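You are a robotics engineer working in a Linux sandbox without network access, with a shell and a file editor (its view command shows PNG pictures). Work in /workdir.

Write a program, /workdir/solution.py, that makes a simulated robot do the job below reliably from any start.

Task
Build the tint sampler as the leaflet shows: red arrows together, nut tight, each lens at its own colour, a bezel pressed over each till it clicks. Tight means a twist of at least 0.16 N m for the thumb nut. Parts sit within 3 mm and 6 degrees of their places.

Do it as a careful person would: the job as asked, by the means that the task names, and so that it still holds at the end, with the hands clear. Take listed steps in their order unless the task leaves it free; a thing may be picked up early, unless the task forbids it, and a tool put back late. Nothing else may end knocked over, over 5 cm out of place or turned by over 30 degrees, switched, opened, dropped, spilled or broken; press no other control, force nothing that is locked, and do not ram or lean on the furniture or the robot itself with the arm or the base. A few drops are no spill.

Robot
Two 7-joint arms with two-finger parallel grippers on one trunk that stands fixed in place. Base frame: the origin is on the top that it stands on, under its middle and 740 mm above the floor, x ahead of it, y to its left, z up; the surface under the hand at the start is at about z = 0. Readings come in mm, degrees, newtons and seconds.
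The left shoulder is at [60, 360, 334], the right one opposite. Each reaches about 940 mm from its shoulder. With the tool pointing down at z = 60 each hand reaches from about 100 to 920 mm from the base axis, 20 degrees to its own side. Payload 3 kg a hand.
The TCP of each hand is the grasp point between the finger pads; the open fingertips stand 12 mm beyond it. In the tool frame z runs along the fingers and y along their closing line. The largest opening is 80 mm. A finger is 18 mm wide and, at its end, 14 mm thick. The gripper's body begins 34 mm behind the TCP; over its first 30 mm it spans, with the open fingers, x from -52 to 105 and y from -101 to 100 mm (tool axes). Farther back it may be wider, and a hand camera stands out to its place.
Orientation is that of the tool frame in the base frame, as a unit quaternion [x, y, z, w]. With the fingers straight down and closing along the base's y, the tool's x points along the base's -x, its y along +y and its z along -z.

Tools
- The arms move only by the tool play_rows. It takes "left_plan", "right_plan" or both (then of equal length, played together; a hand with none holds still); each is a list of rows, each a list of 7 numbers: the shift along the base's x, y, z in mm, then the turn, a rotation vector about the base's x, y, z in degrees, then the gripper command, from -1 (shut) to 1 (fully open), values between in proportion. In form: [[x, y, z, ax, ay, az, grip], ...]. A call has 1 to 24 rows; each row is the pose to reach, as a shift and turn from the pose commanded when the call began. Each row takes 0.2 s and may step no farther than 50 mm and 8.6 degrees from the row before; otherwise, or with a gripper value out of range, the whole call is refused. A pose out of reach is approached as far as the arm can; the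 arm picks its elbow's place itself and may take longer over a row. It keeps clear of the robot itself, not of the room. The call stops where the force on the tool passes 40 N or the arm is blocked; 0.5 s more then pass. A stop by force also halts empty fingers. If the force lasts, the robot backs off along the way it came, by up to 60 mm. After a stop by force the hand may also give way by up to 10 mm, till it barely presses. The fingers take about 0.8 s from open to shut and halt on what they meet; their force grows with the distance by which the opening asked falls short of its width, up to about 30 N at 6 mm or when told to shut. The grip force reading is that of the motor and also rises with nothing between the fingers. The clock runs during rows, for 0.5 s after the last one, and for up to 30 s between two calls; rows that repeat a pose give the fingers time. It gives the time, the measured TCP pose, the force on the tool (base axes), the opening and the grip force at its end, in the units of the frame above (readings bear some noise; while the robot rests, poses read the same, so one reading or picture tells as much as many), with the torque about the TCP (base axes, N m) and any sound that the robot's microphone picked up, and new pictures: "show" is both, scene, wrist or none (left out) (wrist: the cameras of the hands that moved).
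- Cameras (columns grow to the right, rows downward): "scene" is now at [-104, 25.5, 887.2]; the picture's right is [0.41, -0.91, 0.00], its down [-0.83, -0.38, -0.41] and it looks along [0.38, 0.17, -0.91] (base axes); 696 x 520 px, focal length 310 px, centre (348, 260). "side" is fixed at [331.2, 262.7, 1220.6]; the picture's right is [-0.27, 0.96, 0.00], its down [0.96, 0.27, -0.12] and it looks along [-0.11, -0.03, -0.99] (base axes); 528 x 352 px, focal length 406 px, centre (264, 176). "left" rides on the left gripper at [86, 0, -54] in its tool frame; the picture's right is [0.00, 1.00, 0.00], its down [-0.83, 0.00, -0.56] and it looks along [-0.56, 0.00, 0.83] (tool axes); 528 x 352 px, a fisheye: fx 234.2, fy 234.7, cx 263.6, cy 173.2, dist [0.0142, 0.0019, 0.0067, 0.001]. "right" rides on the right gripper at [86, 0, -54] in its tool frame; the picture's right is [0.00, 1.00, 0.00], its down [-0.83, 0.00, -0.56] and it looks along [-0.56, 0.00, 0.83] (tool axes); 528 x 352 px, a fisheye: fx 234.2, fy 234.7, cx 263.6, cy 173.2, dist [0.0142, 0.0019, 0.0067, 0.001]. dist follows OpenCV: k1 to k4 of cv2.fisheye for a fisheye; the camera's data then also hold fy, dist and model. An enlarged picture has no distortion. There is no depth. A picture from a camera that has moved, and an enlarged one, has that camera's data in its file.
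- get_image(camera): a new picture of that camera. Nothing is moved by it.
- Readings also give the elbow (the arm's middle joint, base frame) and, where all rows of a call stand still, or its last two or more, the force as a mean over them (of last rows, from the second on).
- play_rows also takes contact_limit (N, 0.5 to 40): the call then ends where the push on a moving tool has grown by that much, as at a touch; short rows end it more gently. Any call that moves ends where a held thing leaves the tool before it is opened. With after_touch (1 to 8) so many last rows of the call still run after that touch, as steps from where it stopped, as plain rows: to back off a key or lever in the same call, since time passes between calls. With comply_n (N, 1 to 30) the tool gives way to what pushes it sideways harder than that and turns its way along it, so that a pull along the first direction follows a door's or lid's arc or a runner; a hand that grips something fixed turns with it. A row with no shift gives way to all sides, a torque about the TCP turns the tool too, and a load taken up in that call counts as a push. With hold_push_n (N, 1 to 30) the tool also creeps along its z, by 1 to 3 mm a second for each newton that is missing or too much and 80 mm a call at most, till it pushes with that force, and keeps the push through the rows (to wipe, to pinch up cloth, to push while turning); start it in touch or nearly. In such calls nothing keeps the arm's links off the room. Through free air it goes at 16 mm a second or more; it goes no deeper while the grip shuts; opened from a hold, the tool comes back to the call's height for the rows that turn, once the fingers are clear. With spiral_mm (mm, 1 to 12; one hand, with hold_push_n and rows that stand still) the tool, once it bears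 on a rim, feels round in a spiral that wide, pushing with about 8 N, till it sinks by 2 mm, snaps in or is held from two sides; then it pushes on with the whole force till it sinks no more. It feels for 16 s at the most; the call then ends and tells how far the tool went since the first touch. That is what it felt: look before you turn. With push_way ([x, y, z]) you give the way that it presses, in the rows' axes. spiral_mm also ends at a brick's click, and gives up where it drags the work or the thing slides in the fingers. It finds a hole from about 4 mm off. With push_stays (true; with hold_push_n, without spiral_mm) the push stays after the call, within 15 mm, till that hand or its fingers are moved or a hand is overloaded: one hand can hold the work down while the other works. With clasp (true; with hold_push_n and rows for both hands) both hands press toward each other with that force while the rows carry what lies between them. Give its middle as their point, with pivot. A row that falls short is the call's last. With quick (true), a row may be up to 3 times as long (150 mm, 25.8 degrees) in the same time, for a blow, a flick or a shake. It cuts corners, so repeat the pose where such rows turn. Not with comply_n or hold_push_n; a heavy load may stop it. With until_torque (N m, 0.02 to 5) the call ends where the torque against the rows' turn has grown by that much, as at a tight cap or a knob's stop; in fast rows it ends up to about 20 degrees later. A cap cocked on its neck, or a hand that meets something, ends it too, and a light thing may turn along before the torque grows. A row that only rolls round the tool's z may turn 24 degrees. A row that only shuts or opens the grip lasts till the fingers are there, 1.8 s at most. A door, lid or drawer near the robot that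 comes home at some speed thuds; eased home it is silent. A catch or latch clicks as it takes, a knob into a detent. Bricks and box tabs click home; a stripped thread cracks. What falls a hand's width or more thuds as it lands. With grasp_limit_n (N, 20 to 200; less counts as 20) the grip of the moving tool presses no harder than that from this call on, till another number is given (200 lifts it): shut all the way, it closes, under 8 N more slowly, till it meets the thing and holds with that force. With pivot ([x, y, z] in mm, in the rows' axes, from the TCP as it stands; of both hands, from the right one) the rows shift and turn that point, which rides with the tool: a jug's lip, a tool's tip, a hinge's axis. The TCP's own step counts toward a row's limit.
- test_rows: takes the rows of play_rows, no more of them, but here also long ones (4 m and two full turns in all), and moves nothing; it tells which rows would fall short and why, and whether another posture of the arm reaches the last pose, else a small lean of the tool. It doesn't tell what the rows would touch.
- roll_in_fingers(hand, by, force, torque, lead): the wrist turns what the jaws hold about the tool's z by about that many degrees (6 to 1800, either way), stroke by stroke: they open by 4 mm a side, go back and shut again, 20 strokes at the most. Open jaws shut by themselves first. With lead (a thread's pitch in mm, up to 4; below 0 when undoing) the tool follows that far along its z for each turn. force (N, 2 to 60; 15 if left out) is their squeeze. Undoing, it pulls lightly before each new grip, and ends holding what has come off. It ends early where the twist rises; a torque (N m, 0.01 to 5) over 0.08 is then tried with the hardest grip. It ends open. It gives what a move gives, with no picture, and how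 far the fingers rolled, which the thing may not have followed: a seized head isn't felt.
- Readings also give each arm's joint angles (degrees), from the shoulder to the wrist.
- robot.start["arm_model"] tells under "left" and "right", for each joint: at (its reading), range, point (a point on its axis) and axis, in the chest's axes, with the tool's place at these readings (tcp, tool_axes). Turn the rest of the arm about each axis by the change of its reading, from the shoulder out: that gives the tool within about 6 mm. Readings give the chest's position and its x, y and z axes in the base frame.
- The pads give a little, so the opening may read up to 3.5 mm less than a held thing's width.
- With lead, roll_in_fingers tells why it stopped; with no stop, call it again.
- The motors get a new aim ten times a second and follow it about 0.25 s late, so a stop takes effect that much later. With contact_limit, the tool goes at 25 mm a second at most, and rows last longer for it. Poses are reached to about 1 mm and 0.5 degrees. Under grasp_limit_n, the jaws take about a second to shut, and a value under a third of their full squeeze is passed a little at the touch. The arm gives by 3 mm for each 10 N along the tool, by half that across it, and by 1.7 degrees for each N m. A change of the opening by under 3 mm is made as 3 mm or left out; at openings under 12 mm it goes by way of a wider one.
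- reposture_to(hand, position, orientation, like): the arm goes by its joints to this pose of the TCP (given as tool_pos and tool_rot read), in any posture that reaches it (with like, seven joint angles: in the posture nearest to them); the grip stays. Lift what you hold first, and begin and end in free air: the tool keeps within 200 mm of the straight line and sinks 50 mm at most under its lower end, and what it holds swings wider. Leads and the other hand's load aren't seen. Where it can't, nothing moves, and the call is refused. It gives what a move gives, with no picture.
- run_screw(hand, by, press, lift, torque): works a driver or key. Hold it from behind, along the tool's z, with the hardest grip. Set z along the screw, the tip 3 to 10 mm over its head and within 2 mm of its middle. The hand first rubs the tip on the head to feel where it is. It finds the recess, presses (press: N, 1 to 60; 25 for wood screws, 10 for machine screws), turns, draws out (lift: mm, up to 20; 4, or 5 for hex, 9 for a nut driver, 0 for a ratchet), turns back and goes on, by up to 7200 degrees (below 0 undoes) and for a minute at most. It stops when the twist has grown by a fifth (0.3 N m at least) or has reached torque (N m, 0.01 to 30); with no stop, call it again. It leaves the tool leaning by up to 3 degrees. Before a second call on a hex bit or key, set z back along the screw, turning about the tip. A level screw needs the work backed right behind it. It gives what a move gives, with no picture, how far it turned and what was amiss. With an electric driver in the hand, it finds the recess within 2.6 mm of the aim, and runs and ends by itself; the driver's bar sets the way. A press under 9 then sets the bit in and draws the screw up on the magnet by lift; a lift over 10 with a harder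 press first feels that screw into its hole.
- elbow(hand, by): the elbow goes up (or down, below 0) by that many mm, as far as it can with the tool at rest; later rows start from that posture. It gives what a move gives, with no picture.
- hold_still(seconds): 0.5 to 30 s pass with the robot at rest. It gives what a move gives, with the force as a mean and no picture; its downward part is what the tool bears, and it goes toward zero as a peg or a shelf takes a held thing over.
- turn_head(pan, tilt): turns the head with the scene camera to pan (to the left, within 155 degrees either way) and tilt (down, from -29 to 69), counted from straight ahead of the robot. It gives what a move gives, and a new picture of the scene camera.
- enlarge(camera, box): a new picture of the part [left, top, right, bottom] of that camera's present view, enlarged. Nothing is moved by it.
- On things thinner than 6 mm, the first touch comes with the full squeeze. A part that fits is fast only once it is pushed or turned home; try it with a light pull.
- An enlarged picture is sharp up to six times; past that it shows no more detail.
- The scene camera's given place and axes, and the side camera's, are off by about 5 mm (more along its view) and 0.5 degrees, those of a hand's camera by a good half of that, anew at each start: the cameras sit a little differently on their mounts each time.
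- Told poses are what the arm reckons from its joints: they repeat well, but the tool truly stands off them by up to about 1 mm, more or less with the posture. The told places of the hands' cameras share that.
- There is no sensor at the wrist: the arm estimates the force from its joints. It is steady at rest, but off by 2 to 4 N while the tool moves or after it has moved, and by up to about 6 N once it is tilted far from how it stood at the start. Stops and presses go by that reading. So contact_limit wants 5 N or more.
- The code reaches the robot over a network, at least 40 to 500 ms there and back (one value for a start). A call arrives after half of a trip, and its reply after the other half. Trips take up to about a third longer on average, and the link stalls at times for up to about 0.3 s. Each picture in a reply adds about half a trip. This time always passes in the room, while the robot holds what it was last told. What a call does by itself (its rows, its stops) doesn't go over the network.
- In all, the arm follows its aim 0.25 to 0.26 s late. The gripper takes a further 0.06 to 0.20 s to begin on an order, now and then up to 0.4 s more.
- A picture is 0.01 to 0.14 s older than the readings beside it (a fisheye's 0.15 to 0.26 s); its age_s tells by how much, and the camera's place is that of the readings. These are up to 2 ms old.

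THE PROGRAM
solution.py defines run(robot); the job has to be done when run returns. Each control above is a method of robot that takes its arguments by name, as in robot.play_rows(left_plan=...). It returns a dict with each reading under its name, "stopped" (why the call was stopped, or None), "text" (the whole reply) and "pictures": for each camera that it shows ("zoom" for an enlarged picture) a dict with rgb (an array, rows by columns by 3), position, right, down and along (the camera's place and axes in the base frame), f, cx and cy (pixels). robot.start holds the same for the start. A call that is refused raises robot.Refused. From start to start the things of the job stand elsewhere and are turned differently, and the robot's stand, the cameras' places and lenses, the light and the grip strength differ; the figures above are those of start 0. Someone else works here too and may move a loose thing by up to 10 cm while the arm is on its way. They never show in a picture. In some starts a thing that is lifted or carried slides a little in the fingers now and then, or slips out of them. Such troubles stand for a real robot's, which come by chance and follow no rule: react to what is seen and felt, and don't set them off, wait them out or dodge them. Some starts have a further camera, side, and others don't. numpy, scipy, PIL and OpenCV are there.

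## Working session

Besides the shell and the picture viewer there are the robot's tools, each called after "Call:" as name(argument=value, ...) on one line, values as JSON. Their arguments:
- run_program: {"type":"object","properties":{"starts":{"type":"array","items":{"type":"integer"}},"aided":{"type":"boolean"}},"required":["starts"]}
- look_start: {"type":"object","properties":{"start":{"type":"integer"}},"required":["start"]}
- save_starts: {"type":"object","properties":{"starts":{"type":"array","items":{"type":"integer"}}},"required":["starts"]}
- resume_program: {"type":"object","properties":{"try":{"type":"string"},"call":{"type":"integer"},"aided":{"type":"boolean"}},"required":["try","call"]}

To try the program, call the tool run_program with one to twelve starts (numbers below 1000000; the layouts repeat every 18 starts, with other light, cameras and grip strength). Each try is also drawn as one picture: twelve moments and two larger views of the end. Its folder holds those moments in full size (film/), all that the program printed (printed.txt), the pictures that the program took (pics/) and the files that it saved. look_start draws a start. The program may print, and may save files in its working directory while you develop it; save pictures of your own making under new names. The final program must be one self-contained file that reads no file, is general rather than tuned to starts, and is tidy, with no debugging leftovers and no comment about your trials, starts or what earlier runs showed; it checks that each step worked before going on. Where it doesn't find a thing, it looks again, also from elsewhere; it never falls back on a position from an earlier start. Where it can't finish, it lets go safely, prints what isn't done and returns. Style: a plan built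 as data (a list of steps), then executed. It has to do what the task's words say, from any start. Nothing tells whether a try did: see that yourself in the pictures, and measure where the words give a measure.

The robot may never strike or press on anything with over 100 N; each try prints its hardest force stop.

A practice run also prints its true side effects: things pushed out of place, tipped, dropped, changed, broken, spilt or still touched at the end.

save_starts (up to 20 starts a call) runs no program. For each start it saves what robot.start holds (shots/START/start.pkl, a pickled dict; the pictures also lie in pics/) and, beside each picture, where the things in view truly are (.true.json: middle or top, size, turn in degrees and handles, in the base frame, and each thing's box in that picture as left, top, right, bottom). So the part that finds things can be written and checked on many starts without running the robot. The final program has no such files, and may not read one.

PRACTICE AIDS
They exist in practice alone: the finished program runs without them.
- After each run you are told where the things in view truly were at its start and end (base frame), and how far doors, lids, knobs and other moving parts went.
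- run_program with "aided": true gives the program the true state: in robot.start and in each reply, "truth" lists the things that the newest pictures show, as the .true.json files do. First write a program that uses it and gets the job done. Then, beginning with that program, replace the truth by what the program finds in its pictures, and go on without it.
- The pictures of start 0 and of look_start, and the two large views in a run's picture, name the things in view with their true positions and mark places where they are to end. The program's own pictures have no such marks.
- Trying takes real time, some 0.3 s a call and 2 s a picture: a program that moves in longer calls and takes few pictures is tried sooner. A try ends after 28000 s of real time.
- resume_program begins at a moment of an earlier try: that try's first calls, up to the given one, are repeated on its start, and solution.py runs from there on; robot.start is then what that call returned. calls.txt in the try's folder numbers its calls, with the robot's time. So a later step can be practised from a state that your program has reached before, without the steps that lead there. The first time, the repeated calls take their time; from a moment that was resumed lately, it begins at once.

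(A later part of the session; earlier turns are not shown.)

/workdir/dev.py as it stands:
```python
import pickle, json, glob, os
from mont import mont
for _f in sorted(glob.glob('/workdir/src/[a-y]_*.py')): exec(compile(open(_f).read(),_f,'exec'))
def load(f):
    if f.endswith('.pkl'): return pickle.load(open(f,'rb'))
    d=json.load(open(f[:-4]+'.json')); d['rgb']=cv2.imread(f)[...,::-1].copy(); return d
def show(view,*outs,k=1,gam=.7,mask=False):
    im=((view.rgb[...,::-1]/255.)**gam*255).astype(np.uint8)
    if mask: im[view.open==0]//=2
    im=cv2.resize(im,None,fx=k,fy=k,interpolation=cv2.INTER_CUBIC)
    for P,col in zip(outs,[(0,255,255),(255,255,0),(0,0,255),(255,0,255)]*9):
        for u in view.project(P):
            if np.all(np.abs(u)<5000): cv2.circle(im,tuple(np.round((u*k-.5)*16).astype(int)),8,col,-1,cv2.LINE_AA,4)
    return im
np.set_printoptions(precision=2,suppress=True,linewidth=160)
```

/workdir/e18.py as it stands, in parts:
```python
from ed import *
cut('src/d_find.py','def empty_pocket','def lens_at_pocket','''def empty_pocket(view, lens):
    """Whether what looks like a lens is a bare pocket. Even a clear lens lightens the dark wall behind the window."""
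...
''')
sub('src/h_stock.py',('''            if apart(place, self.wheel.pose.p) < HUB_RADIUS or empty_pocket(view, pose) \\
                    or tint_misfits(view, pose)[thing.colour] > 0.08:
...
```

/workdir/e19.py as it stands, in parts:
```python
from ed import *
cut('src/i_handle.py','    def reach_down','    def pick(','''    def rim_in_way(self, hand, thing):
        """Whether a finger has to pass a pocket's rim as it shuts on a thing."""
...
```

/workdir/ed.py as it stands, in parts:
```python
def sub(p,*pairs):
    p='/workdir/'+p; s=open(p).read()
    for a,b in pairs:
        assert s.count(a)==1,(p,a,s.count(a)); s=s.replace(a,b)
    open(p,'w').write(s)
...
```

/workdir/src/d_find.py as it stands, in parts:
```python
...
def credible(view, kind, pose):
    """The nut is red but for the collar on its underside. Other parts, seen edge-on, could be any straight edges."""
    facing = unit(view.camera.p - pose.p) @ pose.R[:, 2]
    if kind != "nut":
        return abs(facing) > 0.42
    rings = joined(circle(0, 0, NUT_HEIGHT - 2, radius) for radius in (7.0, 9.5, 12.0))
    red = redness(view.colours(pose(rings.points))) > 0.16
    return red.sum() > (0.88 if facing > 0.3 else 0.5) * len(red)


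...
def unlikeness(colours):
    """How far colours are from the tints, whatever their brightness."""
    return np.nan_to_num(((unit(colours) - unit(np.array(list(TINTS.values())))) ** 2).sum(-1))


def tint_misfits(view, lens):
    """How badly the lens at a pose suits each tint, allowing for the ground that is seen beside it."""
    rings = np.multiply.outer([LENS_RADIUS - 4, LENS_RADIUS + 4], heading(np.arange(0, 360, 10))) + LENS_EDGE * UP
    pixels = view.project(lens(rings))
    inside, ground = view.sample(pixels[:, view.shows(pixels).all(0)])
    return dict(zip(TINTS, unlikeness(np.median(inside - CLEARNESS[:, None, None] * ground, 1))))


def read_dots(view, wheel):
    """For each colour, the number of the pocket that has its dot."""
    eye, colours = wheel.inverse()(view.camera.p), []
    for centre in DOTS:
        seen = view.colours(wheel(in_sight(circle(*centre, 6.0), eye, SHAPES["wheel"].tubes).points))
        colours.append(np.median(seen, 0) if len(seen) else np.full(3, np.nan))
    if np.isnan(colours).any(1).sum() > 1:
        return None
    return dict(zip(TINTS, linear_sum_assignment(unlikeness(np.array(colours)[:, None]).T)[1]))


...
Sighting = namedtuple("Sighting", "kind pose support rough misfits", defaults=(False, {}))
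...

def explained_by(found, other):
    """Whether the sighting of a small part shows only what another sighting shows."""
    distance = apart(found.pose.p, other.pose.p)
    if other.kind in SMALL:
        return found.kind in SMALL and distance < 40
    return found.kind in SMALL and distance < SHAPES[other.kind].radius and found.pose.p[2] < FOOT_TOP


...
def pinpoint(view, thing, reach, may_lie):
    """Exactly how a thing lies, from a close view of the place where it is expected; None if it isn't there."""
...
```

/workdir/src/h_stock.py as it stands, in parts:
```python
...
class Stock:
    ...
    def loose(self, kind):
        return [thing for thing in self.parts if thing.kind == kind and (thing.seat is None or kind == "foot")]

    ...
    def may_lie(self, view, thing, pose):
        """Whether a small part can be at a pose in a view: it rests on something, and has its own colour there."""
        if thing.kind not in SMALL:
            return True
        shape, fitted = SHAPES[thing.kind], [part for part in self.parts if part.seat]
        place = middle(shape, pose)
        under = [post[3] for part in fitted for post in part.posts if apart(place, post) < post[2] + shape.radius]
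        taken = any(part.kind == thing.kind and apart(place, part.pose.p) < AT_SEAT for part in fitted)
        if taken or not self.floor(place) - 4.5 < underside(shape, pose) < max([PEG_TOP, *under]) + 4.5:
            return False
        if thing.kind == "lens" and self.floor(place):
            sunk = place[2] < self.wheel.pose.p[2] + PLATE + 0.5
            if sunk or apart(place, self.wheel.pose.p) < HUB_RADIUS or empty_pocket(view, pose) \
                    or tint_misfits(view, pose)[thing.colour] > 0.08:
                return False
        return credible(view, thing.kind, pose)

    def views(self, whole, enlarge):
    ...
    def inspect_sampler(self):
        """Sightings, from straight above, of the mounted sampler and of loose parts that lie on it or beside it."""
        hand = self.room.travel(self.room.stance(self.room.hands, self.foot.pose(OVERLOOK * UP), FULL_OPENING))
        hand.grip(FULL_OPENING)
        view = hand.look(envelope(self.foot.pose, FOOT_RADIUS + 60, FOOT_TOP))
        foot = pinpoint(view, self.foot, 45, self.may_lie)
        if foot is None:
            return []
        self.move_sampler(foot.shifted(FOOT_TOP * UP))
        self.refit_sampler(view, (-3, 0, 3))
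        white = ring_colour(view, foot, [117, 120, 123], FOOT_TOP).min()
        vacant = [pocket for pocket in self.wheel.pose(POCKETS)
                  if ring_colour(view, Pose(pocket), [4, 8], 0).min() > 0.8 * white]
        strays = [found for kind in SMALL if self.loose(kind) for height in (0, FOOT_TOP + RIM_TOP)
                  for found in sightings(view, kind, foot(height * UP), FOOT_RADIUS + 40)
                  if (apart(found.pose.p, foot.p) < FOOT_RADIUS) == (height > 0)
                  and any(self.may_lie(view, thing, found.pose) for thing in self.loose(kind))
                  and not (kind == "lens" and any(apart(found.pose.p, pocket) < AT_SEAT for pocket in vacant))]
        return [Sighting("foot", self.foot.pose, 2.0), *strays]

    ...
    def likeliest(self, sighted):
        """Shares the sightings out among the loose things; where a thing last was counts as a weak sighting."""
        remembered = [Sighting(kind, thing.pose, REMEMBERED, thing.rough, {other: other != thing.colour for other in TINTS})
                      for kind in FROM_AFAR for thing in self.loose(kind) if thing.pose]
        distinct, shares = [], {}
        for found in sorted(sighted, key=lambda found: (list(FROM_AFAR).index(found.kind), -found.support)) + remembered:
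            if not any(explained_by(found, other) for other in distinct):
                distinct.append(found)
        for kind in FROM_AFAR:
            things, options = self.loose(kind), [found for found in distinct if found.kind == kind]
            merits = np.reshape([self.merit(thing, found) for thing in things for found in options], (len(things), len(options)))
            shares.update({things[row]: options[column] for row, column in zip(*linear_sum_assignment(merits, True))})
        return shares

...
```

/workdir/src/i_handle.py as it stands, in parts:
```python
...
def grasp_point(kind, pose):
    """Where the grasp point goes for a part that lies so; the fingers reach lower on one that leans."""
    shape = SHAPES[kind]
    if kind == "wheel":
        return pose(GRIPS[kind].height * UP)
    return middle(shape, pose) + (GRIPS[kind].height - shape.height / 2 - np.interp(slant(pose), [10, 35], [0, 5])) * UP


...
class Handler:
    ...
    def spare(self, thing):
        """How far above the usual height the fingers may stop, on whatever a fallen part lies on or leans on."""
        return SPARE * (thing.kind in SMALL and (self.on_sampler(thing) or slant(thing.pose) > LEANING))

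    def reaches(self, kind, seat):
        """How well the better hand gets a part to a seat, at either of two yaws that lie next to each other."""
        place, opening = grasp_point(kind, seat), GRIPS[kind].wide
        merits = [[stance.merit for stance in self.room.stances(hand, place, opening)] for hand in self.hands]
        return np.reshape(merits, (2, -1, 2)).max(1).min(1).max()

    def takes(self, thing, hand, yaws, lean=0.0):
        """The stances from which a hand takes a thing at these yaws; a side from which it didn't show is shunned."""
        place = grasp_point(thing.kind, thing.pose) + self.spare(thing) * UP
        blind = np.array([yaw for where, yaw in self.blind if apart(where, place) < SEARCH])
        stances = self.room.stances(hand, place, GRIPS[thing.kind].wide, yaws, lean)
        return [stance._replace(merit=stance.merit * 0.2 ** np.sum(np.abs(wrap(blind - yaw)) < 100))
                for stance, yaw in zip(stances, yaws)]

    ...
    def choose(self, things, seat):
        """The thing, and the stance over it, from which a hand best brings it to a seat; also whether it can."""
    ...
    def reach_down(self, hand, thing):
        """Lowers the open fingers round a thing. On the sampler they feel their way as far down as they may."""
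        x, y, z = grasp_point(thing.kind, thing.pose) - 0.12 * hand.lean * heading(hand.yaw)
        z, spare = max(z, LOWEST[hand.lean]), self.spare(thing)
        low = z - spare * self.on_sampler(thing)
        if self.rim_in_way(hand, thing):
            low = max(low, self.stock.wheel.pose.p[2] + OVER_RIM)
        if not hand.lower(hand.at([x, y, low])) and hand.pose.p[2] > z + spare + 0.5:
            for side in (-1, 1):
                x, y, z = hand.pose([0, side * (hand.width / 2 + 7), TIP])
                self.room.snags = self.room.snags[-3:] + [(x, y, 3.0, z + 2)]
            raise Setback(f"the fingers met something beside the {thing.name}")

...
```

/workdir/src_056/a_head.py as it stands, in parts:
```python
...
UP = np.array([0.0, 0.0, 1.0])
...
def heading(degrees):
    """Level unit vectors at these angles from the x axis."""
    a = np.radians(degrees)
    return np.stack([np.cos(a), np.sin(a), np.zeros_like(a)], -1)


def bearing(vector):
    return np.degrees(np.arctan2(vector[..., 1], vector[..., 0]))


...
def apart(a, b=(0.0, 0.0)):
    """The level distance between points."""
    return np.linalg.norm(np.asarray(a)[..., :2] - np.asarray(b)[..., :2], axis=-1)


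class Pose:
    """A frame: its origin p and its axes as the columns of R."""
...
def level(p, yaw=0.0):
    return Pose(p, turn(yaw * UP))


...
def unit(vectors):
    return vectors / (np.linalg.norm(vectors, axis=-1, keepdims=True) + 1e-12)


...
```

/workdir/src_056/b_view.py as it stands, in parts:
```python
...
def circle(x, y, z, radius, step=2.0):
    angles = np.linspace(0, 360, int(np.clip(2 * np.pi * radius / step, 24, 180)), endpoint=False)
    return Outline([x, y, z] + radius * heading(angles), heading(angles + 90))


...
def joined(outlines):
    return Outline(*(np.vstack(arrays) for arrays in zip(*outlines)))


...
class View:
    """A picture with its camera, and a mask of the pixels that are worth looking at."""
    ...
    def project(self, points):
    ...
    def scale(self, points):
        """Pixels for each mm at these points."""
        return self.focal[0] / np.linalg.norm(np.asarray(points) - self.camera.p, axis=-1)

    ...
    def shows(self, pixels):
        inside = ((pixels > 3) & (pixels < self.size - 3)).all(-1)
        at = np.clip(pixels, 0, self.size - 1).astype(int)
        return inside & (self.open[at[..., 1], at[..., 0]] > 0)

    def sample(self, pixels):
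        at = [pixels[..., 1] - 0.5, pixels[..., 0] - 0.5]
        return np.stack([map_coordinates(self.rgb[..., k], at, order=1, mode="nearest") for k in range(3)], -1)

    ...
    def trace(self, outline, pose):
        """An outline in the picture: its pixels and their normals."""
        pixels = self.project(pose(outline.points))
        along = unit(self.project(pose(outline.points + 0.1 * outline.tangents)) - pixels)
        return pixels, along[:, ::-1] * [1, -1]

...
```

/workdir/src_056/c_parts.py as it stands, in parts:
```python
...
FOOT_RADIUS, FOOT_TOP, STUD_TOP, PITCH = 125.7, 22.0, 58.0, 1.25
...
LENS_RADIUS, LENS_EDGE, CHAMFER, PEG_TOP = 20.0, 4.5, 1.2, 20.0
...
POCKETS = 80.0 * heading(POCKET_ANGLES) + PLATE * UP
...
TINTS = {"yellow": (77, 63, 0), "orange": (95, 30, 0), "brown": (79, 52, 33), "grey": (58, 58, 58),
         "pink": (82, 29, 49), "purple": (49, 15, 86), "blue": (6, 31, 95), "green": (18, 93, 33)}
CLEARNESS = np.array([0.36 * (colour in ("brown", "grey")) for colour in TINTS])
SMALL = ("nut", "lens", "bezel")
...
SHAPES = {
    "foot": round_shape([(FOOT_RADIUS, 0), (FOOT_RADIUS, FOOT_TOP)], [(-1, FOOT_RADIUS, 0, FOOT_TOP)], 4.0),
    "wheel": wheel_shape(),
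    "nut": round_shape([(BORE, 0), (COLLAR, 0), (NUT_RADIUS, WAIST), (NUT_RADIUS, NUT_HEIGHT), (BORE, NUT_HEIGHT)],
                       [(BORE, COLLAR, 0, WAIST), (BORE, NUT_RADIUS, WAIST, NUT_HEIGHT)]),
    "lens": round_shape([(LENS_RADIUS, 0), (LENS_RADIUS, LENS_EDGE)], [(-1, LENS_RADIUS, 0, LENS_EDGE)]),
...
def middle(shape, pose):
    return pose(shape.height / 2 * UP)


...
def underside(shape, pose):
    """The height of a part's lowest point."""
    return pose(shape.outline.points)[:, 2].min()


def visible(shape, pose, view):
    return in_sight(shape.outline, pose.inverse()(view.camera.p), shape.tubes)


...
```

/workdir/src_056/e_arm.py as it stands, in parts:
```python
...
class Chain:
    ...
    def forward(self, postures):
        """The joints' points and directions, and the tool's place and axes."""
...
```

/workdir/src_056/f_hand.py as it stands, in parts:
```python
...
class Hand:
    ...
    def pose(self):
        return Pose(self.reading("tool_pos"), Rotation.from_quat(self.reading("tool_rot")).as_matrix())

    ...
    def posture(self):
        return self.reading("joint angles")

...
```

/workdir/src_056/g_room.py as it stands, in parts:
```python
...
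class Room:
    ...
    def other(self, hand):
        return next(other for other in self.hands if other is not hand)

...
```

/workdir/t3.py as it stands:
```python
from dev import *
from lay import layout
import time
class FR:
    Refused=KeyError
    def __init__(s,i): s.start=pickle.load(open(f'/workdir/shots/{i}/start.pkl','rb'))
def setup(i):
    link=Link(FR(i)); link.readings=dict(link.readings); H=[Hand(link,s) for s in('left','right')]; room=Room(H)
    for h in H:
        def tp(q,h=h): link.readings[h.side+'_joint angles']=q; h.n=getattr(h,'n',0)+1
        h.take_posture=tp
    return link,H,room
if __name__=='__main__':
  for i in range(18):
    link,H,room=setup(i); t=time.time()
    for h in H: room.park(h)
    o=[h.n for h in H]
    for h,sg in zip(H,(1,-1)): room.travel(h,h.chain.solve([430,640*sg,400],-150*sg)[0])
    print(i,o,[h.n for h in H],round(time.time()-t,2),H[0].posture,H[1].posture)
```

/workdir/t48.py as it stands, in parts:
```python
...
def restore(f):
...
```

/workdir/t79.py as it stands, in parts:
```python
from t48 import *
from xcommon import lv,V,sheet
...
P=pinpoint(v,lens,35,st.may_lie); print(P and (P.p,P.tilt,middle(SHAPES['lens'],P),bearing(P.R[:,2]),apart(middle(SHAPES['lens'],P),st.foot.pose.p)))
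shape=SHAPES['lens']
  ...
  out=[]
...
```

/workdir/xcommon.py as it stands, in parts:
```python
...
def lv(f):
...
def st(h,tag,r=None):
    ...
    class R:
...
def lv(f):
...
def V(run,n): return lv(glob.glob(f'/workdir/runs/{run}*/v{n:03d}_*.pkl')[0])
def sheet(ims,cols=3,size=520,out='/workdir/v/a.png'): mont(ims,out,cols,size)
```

View /workdir/v/a.png

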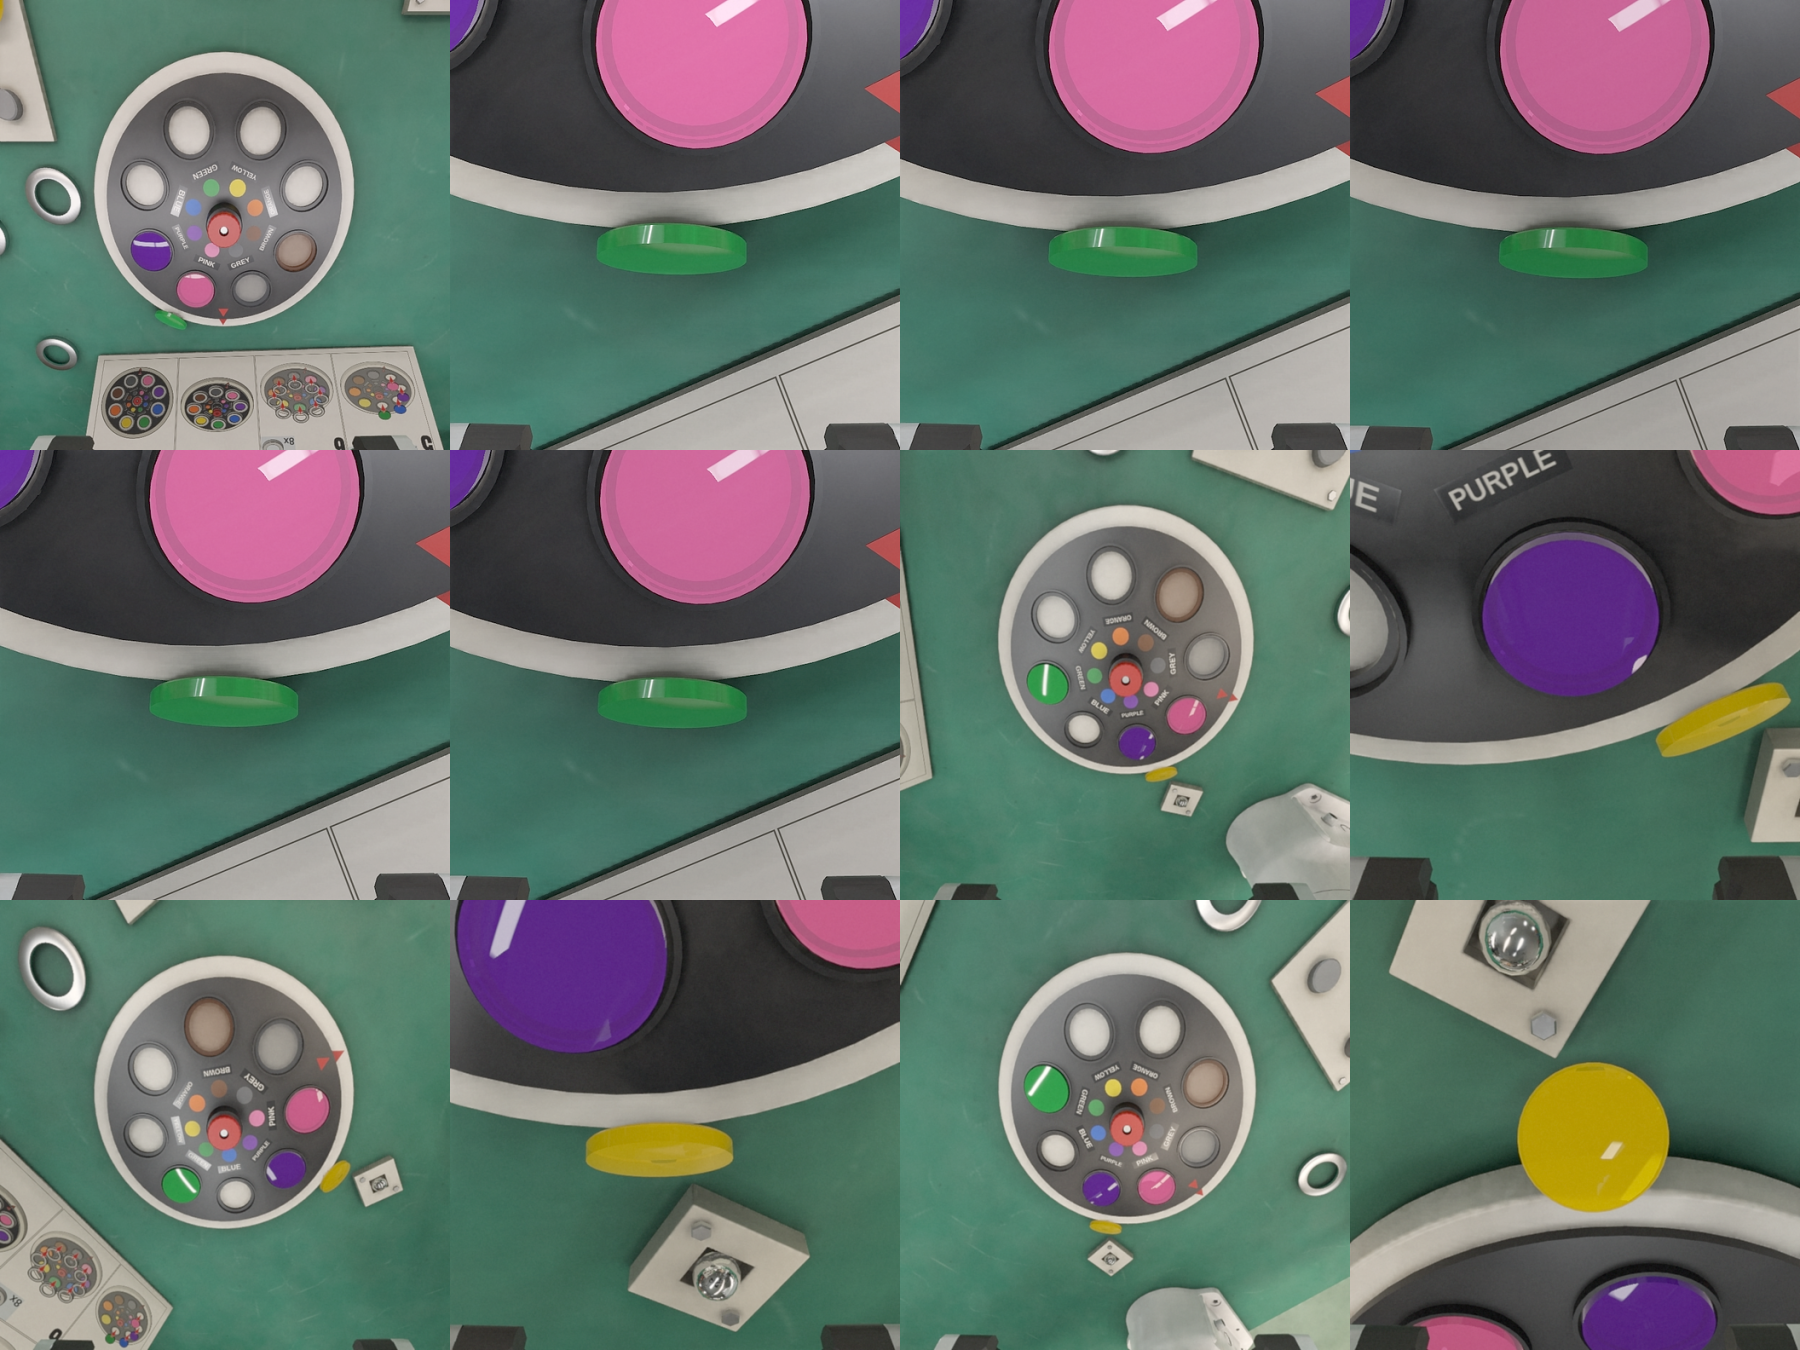

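```bash
cd /workdir && cat > t80.py <<'E'
from xcommon import *
import re
def scan(v,foot):
    pts=foot(joined(circle(0,0,FOOT_TOP,r) for r in range(127,136,2)).points)
    px=v.project(pts); ok=v.shows(px); m=unlikeness(v.sample(px)[:,None])
    return {c:[int(((m[:,k]<t)&ok).sum()) for t in (.015,.03,.05,.08)] for k,c in enumerate(TINTS) if not CLEARNESS[k] and ((m[:,k]<.08)&ok).sum()>2}
n=0
for tr in sorted(glob.glob('runs/0[45]*/trace.txt')):
    for l in open(tr):
        m=re.search(r'sight foot \[([^\]]*)\].* (v\d+_foot)',l)
        if not m: continue
        f=os.path.dirname(tr)+'/'+m[2]+'.pkl'
        if not os.path.exists(f): continue
        v=lv(f)
        if v.camera.p[2]<300: continue
        n+=1; r=scan(v,level(np.array(m[1].split(),float)))
        if r: print(f[5:],r)
print(n)
E
python t80.py
```

```text
051_start1105/v126_foot.pkl {'purple': [20, 32, 37, 38]}
051_start1119/v065_foot.pkl {'blue': [34, 35, 38, 38]}
051_start1121/v045_foot.pkl {'purple': [32, 33, 33, 34]}
051_start1121/v047_foot.pkl {'purple': [29, 31, 33, 34]}
051_start1121/v049_foot.pkl {'purple': [30, 33, 34, 34]}
051_start1121/v051_foot.pkl {'purple': [29, 30, 33, 34]}
051_start1121/v053_foot.pkl {'purple': [32, 33, 33, 34]}
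051_start1121/v055_foot.pkl {'purple': [33, 33, 33, 34]}
051_start1121/v057_foot.pkl {'purple': [31, 32, 33, 33]}
051_start1121/v059_foot.pkl {'purple': [29, 34, 34, 35]}
051_start1121/v061_foot.pkl {'purple': [32, 32, 34, 35]}
051_start1121/v063_foot.pkl {'purple': [31, 34, 34, 35]}
051_start1121/v065_foot.pkl {'purple': [30, 31, 33, 34]}
051_start1121/v067_foot.pkl {'purple': [29, 32, 33, 35]}
051_start1121/v069_foot.pkl {'purple': [33, 33, 33, 34]}
051_start1121/v071_foot.pkl {'purple': [32, 33, 34, 36]}
051_start1121/v073_foot.pkl {'purple': [30, 32, 34, 35]}
051_start1121/v075_foot.pkl {'purple': [30, 34, 34, 35]}
051_start1121/v077_foot.pkl {'purple': [30, 32, 33, 35]}
051_start1121/v079_foot.pkl {'purple': [31, 34, 34, 35]}
051_start1121/v081_foot.pkl {'purple': [32, 34, 34, 34]}
051_start1121/v083_foot.pkl {'purple': [32, 33, 34, 35]}
056_start2/v029_foot.pkl {'purple': [14, 20, 22, 24]}
056_start2/v032_foot.pkl {'purple': [13, 18, 22, 24]}
056_start2/v035_foot.pkl {'purple': [14, 20, 23, 24]}
056_start2/v038_foot.pkl {'purple': [33, 39, 41, 44]}
056_start2/v041_foot.pkl {'purple': [16, 21, 24, 24]}
056_start2/v044_foot.pkl {'purple': [39, 39, 41, 44]}
056_start2/v047_foot.pkl {'purple': [14, 16, 21, 23]}
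056_start2/v050_foot.pkl {'purple': [38, 39, 42, 44]}
056_start2/v053_foot.pkl {'purple': [39, 39, 40, 44]}
056_start2/v056_foot.pkl {'purple': [19, 30, 36, 39]}
056_start2/v059_foot.pkl {'purple': [15, 22, 23, 24]}
056_start2/v062_foot.pkl {'purple': [15, 21, 24, 24]}
056_start2/v065_foot.pkl {'purple': [23, 35, 39, 41]}
056_start2/v067_foot.pkl {'purple': [17, 22, 29, 32]}
056_start2/v069_foot.pkl {'purple': [14, 16, 21, 24]}
056_start2/v071_foot.pkl {'purple': [14, 20, 22, 23]}
056_start2/v073_foot.pkl {'purple': [34, 39, 40, 44]}
056_start2/v075_foot.pkl {'purple': [32, 39, 40, 42]}
056_start2/v077_foot.pkl {'purple': [17, 27, 34, 39]}
056_start2/v079_foot.pkl {'purple': [37, 41, 41, 44]}
056_start2/v081_foot.pkl {'purple': [16, 20, 23, 24]}
057_start2/v025_foot.pkl {'purple': [36, 37, 37, 38]}
057_start2/v057_foot.pkl {'yellow': [31, 34, 36, 40]}
057_start2/v059_foot.pkl {'yellow': [33, 35, 38, 41]}
057_start2/v061_foot.pkl {'yellow': [33, 36, 36, 39]}
057_start7/v052_foot.pkl {'green': [24, 29, 37, 41]}
057_start7/v054_foot.pkl {'green': [20, 30, 40, 43]}
057_start7/v056_foot.pkl {'green': [13, 26, 38, 41]}
057_start7/v058_foot.pkl {'green': [24, 29, 37, 42]}
057_start7/v060_foot.pkl {'green': [11, 35, 38, 43]}
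057_start7/v062_foot.pkl {'green': [21, 26, 39, 41]}
057_start7/v064_foot.pkl {'green': [23, 29, 38, 41]}
234
```

```bash
cd /workdir && cat > e20.py <<'E'
from ed import *
sub('src/d_find.py',('''def read_dots(''','''def has_tint(view, points, colour):
    """Which of the points show the colour of this lens; a clear lens has too little colour to go by."""
    pixels, index = view.project(points), list(TINTS).index(colour)
    return view.shows(pixels) & (unlikeness(view.sample(pixels)[:, None])[:, index] < 0.05) & (CLEARNESS[index] == 0)


def read_dots('''),
('''def explained_by(''','''def leaning_lenses(view, foot, colours):
    """Sightings of lenses that lean on the foot. From above they are slivers, known by their colour alone."""
    border = foot(joined(circle(0, 0, FOOT_TOP, FOOT_RADIUS + out) for out in range(1, 10, 2)).points)
    slivers = {colour: border[has_tint(view, border, colour)] for colour in colours}
    return [Sighting("lens", level([*np.median(points, 0)[:2], PEG_TOP]), 0.66, False, only(colour))
            for colour, points in slivers.items() if len(points) > 10]


def only(colour):
    """The misfits of a sighting that suits one tint and no other."""
    return {other: other != colour for other in TINTS}


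def explained_by('''))
sub('src/h_stock.py',('''        return credible(view, thing.kind, pose)
''','''        if thing.kind == "lens" and has_tint(view, pose(circle(0, 0, LENS_EDGE / 2, 15.0).points), thing.colour).mean() > 0.85:
            return True
        return credible(view, thing.kind, pose)
'''),
('''        return [Sighting("foot", self.foot.pose, 2.0), *strays]''','''        leaning = leaning_lenses(view, foot, [lens.colour for lens in self.loose("lens")])
        return [Sighting("foot", self.foot.pose, 2.0), *strays, *leaning]'''),
('''{other: other != thing.colour for other in TINTS})''','''only(thing.colour))'''))
sub('src/i_handle.py',('''    def reaches(self''','''    def grasp_at(self, thing):
        """The grasp point for a thing. Beside the foot it moves outward till the fingers have room."""
        place = grasp_point(thing.kind, thing.pose)
        out = place - self.stock.foot.pose.p
        beside = thing.kind in SMALL and underside(SHAPES[thing.kind], thing.pose) < FOOT_TOP - 1
        return place + beside * np.clip(FOOT_RADIUS + 11 - apart(out), 0, 8) * heading(bearing(out))

    def reaches(self'''),
('place = grasp_point(thing.kind, thing.pose) + self.spare(thing) * UP','place = self.grasp_at(thing) + self.spare(thing) * UP'),
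('x, y, z = grasp_point(thing.kind, thing.pose) - 0.12','x, y, z = self.grasp_at(thing) - 0.12'))
E
python e20.py; python t79.py; cat > t81.py <<'E'
from t48 import *
from xcommon import lv,V,sheet
cases=[('057_start7','s658',53,'green',[513.9,106.3,20]),('057_start7','s725',55,'green',[513,106.3,20]),('057_start7','s792',57,'green',[510,110,20]),('057_start7','s859',59,'green',[510,102,20]),
('057_start2','s644',58,'yellow',[280,290,20]),('057_start2','s711',60,'yellow',[258,289.4,20]),('057_start2','s711',62,'yellow',[258,289.4,20]),('056_start2','s534',38,'purple',[464,219,20])]
ims=[]
for run,s,n,c,p in cases:
    job=restore(f'runs/{run}/{s}.pkl'); st=job.stock; lens=st.lenses[c]
    v=V(run,n); lens.pose=level(p); log=[]
    o=View.locate
    def loc(self,*a,o=o):
        r=o(self,*a); log.append((round(r.support,2),round(r.pose.tilt))); return r
    View.locate=loc
    t=time.time(); P=pinpoint(v,lens,35,st.may_lie); View.locate=o
    print(run,n,P and (middle(SHAPES['lens'],P),round(P.tilt),round(bearing(P.R[:,2]))),'%.1f'%(time.time()-t),log, P and sorted((round(float(x),3),k) for k,x in tint_misfits(v,P).items())[:2])
    if P:
        lens.pose=P; th,stance,direct=job.handler.choose([lens],st.wheel.pose@Pose(POCKETS[4])); print('    ',stance.merit,direct)
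    ims.append(show(v,*([P(visible(SHAPES['lens'],P,v).points)] if P else [])))
for run,s,n in [('057_start7','s658',52),('057_start2','s644',57),('056_start2','s534',29),('056_start2','s534',38)]:
    job=restore(f'runs/{run}/{s}.pkl'); st=job.stock
    for f in leaning_lenses(V(run,n),st.foot.pose,TINTS):
        c=min(f.misfits,key=f.misfits.get); lens=st.lenses[c]; lens.pose=f.pose
        th,stance,direct=job.handler.choose([lens],st.wheel.pose@Pose(POCKETS[4])); R=stance.hand.chain.forward(stance.posture[None])[3][0]
        print(run,n,c,f.pose.p,stance.merit,direct,'yaw',bearing(R[:,1])-90,'out',bearing(f.pose.p-st.foot.pose.p))
sheet(ims,4,450)
E
python t81.py
```

```text
(array([461.98, 218.21,  16.57]), 59.851930108159564, array([463.81, 218.87,  17.7 ]), np.float64(19.950932024176947), np.float64(130.89358868027426))
17 [(35, 141, 25.1, True), (45, 134, 21.1, True), (55, 130, 21.1, False), (65, 128, 21.1, False), (75, 126, 20.9, False)]
60 [(35, 141, 25.4, True), (45, 134, 20.8, True), (55, 130, 20.8, False), (65, 128, 20.8, False), (75, 126, 20.7, False)]
100 [(35, 141, 25.6, True), (45, 134, 21.0, True), (55, 130, 21.0, False), (65, 128, 21.0, False), (75, 126, 20.8, False)]
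150 [(35, 141, 25.9, True), (45, 134, 21.2, True), (55, 130, 21.2, False), (65, 128, 21.2, False), (75, 126, 21.0, False)]
200 [(35, 141, 25.6, True), (45, 134, 20.9, True), (55, 130, 20.9, False), (65, 128, 20.9, False), (75, 126, 20.7, False)]
250 [(35, 141, 25.5, True), (45, 134, 20.9, True), (55, 130, 20.9, False), (65, 128, 20.9, False), (75, 126, 20.8, False)]
300 [(35, 141, 23.4, True), (45, 134, 21.3, True), (55, 130, 21.3, False), (65, 128, 21.3, False), (75, 126, 21.1, False)]
057_start7 53 (array([514.37, 105.37,  16.05]), 43, -32) 1.9 [(0.24, 0), (0.25, 0), (0.26, 0), (0.25, 3), (0.25, 3), (0.26, 2), (0.81, 43), (0.57, 69), (0.45, 74)] [(0.008, 'green'), (0.356, 'grey')]
     20.0987198193054 True
057_start7 55 (array([514.38, 105.18,  16.26]), 43, -32) 1.8 [(0.2, 0), (0.2, 0), (0.18, 0), (0.2, 5), (0.21, 5), (0.22, 4), (0.85, 43), (0.42, 79), (0.38, 32)] [(0.008, 'green'), (0.368, 'grey')]
     19.547873561477513 True
057_start7 57 (array([514.52, 105.24,  15.94]), 43, -32) 1.9 [(0.21, 0), (0.22, 0), (0.23, 0), (0.25, 5), (0.26, 5), (0.24, 2), (0.82, 43), (0.43, 79), (0.45, 73)] [(0.007, 'green'), (0.377, 'grey')]
     20.102073999431596 True
057_start7 59 (array([514.42, 105.27,  15.88]), 43, -32) 1.8 [(0.21, 0), (0.22, 0), (0.21, 0), (0.22, 4), (0.24, 3), (0.21, 4), (0.84, 43), (0.43, 75), (0.27, 26)] [(0.008, 'green'), (0.37, 'grey')]
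     18.878161136955317 True
057_start2 58 (array([260.29, 293.77,  14.54]), 40, 122) 0.9 [(0.86, 40), (0.57, 60)] [(0.019, 'yellow'), (0.064, 'brown')]
     22.89376077259157 True
057_start2 60 (array([260.48, 293.82,  14.43]), 40, 122) 1.8 [(0.29, 0), (0.27, 0), (0.24, 0), (0.35, 6), (0.28, 0), (0.33, 4), (0.97, 40), (0.58, 70), (0.21, 18)] [(0.013, 'yellow'), (0.09, 'brown')]
     22.431265415137567 True
057_start2 62 (array([260.36, 294.3 ,  15.68]), 21, 123) 1.0 [(0.32, 0), (0.36, 0), (0.35, 0), (0.69, 13), (0.76, 13), (0.96, 21)] [(0.0, 'yellow'), (0.133, 'orange')]
     23.330653032427715 True
056_start2 38 (array([463.81, 218.87,  17.7 ]), 60, 20) 1.2 [(0.96, 60), (0.82, 61), (0.66, 62)] [(0.009, 'purple'), (0.157, 'blue')]
     19.415337471491647 False
057_start7 52 green [507.97 108.82  20.  ] 20.101790578593487 True yaw -29.999999999837087 out -27.707927938882666
057_start2 57 yellow [262.49 285.73  20.  ] 18.87861248906307 True yaw -240.00000000050494 out 124.21949706481783
056_start2 29 purple [461.55 219.08  20.  ] 19.61985747858349 True yaw -165.0000000005688 out 17.90978266073456
056_start2 38 purple [463.68 217.76  20.  ] 20.164292521434135 True yaw -165.0000000005678 out 17.070721460544018
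```

View /workdir/v/a.png

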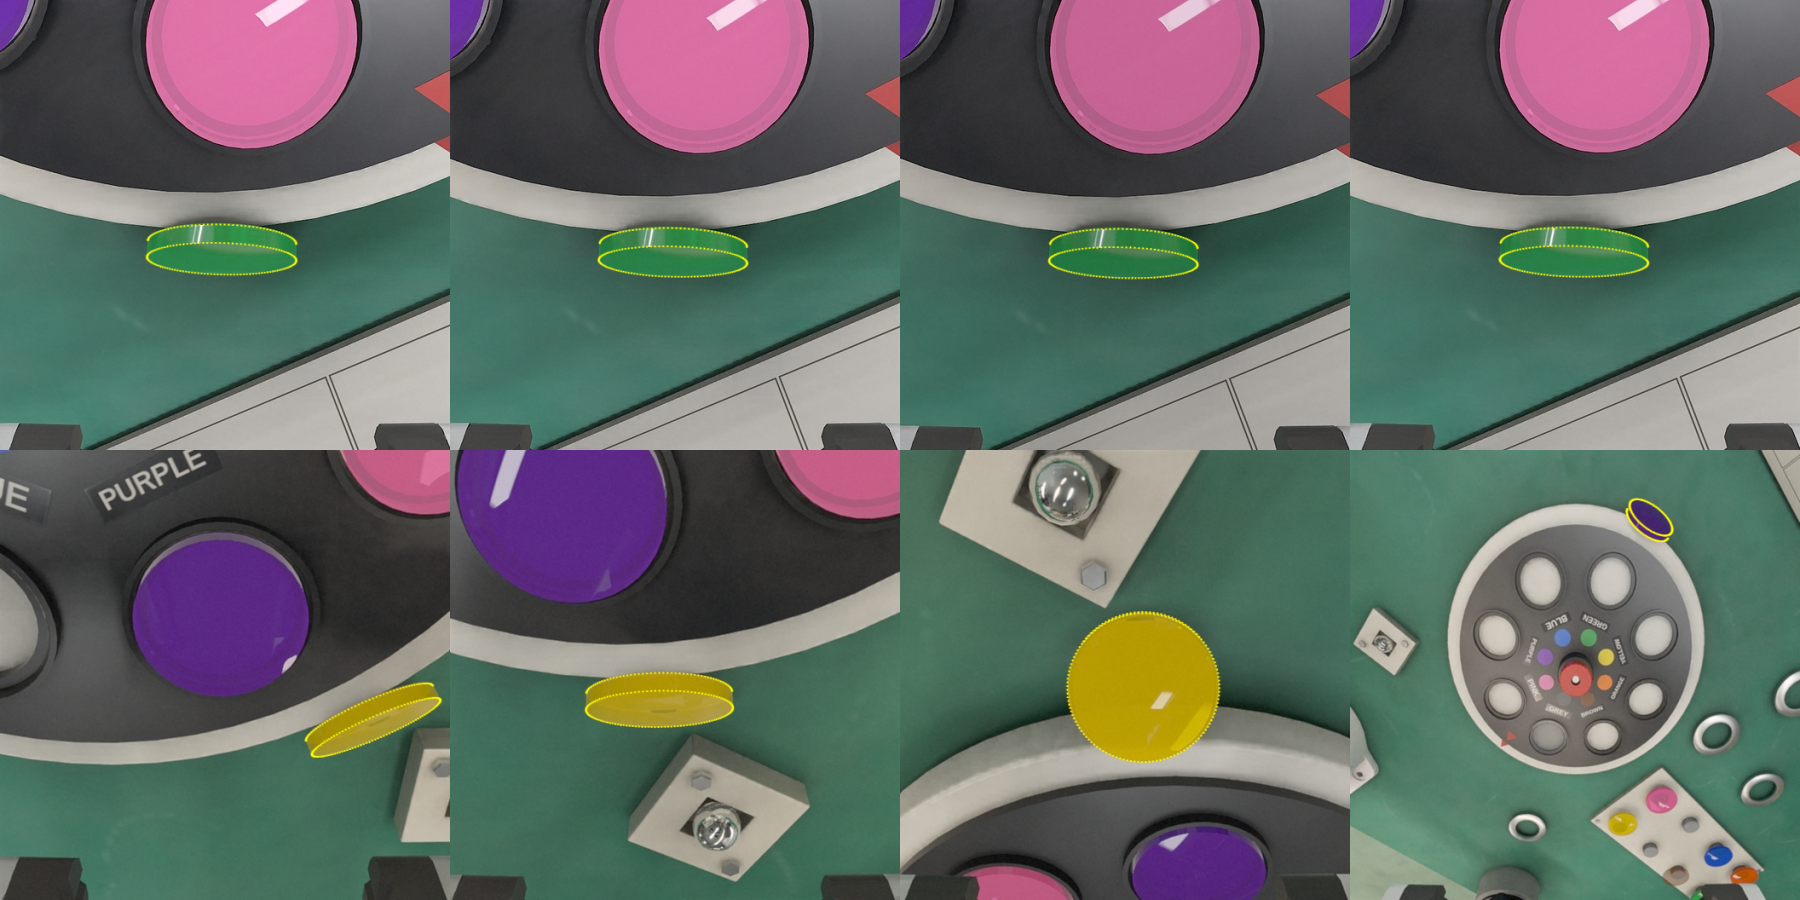

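```bash
cd /workdir && cat > t82.py <<'E'
from t48 import *
from xcommon import lv,V,sheet
import re,dev,t48,sys
G=pinpoint.__globals__
def credible2(view,kind,pose,o=G['credible']):
    if kind=='lens': return abs(unit(view.camera.p - pose.p) @ pose.R[:, 2])>min(.42,.55/view.scale(pose.p))
    return o(view,kind,pose)
old=G['credible']; ims=[]; n=0; seen=set()
for tr in sorted(glob.glob('runs/0[45]*/trace.txt')):
    L=open(tr).read().splitlines()
    for i,l in enumerate(L):
        m=re.search(r'sight (\w+) lens None was \[([^\]]*)\].* (v\d+_lens)',l)
        if not m: continue
        c=re.search(r'call (\d+)',L[i+1]); d=os.path.dirname(tr)
        if not c or not os.path.exists(f'{d}/s{int(c[1]):03d}.pkl'): continue
        p=np.array(m[2].split(),float); v=lv(f'{d}/{m[3]}.pkl'); key=(d,m[1],*(p[:2]//15),*(v.camera.p[:2]//40))
        if key in seen: continue
        seen.add(key)
        try: job=restore(f'{d}/s{int(c[1]):03d}.pkl')
        except Exception as e: continue
        st=job.stock; lens=st.lenses[m[1]]; lens.pose=level(p); n+=1
        G['credible']=credible2; P=pinpoint(v,lens,35,st.may_lie)
        if P:
            G['credible']=old; Q=pinpoint(v,lens,35,st.may_lie)
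            print(len(ims),d[5:],m[3],m[1],P.p,round(P.tilt),'old rule finds' if Q else 'NEW',flush=True); ims.append(show(v,P(visible(SHAPES['lens'],P,v).points)))
print(n); sheet(ims[:20],5,360)
E
python t82.py
```

```text
0 051_start1121 v046_lens purple [285.5  280.18  12.8 ] 37 old rule finds
1 057_start2 v058_lens yellow [266.84 283.73  25.23] 41 NEW
2 057_start2 v060_lens yellow [261.26 292.6   12.72] 40 old rule finds
3 057_start7 v053_lens green [513.07 106.19  14.41] 43 old rule finds
36
```

View /workdir/v/a.png

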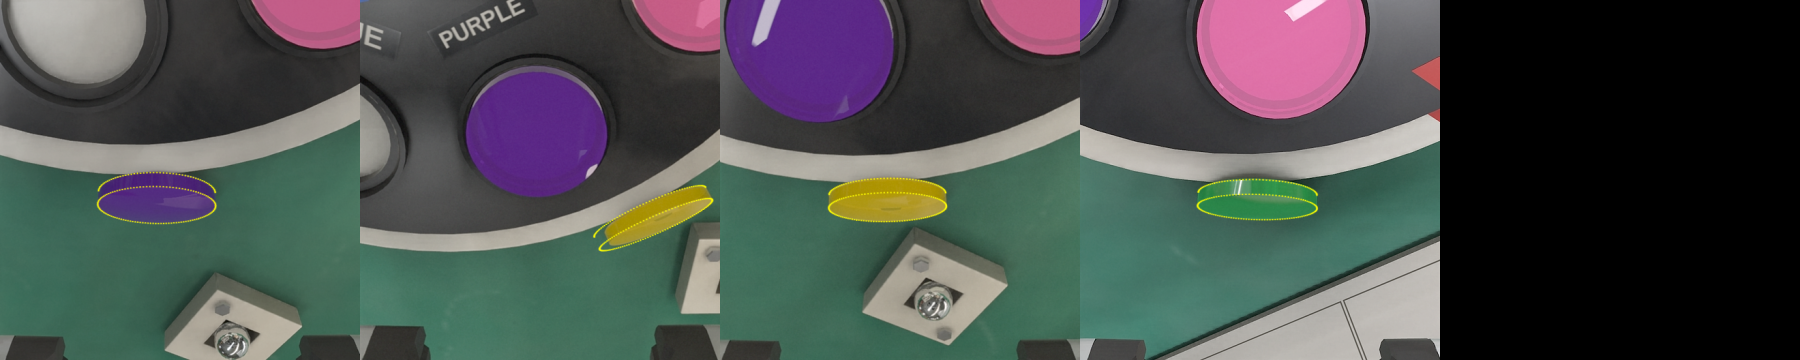

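```bash
cd /workdir && cat > e21.py <<'E'
from ed import *
sub('src/d_find.py',('''    if kind != "nut":
        return abs(facing) > 0.42
''','''    if kind != "nut":
        return abs(facing) > (min(0.42, 0.55 / view.scale(pose.p)) if kind == "lens" else 0.42)
'''))
E
python e21.py; python build.py final; awk 'length>120{print FILENAME":"FNR": "$0}' src/[a-y]_*.py; python -m pyflakes solution.py 2>&1 | head; python - <<'E'
import ast,re,collections
s=open('/workdir/solution.py').read(); t=ast.parse(s)
names=[]
for n in ast.walk(t):
    if isinstance(n,(ast.FunctionDef,ast.ClassDef)): names.append(n.name)
    if isinstance(n,ast.Name) and isinstance(n.ctx,ast.Store): names.append(n.id)
    if isinstance(n,ast.Attribute) and isinstance(n.ctx,ast.Store): names.append(n.attr)
    if isinstance(n,ast.alias): names.append(n.asname or n.name)
    if isinstance(n,ast.arg): names.append(n.arg)
print([n for n in set(names) if len(re.findall(r'\b'+n+r'\b',s))<2])
for f in ast.walk(t):
    if isinstance(f,ast.FunctionDef):
        st={n.id for n in ast.walk(f) if isinstance(n,ast.Name) and isinstance(n.ctx,ast.Store)}|{a.arg for a in f.args.args}
        ld={n.id for n in ast.walk(f) if isinstance(n,ast.Name) and isinstance(n.ctx,ast.Load)}
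        if st-ld-{'_'}: print(f.name,st-ld-{'_'})
E
```

```text
2044 lines
src/c_parts.py:62:     "bezel": round_shape([(SKIRT, 0), (BEZEL_RADIUS, 0), (BEZEL_RADIUS, BEZEL_WALL), (BEZEL_HOLE, BEZEL_TOP), (BEZEL_HOLE, LIP)],
src/d_find.py:149:     perches = [pocket.shifted(3.6 * heading(way) + 2.1 * UP).turned(8.5 * heading(way - 90)) for way in range(0, 360, 45)]
src/e_arm.py:72:         across = (heading(bearing(flange) + swings[:, 0] + 90)[:, None] @ tool_axes(yaws[:, 0]) @ tool.transpose(0, 2, 1))[:, 0]
src/g_room.py:49:     return (np.linalg.norm(these[0][:, :, None] - those[0][:, None], axis=-1) - these[1][:, None] - those[1]).min((1, 2))
src/g_room.py:58:         self.whim, self.chance = 0.0, np.random.default_rng(0)  # after setbacks, a whim varies the stances and the margins
src/h_stock.py:49:         if thing.kind == "lens" and has_tint(view, pose(circle(0, 0, LENS_EDGE / 2, 15.0).points), thing.colour).mean() > 0.85:
src/h_stock.py:122:         for found in sorted(sighted, key=lambda found: (list(FROM_AFAR).index(found.kind), -found.support)) + remembered:
src/h_stock.py:127:             merits = np.reshape([self.merit(thing, found) for thing in things for found in options], (len(things), len(options)))
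src/i_handle.py:58:         return hand.look(None if shape.radius > 100 else envelope(level(thing.pose.p), shape.radius + SEARCH, shape.height))
src/i_handle.py:247:         view = hand.look(np.vstack([envelope(hand.pose @ hand.hold, shape.radius + 5, shape.height), envelope(wheel.pose @ seat, 50, 0)]))
src/j_job.py:102:         swivels = [self.room.swivel(hand, grasp_point("nut", self.stock.nut.pose), GRIPS["nut"].wide) for hand in self.hands]
src/j_job.py:253:         """Gets the held bezel over a pocket's rim, and returns the tool's goal. It fits at one yaw in thirty degrees."""
python3.13: No module named pyflakes
['run', '__matmul__']
look_at {'self'}
refit_hold {'self'}
goal {'self'}
let_go {'self'}
twist {'self'}
take_nut {'self'}
```

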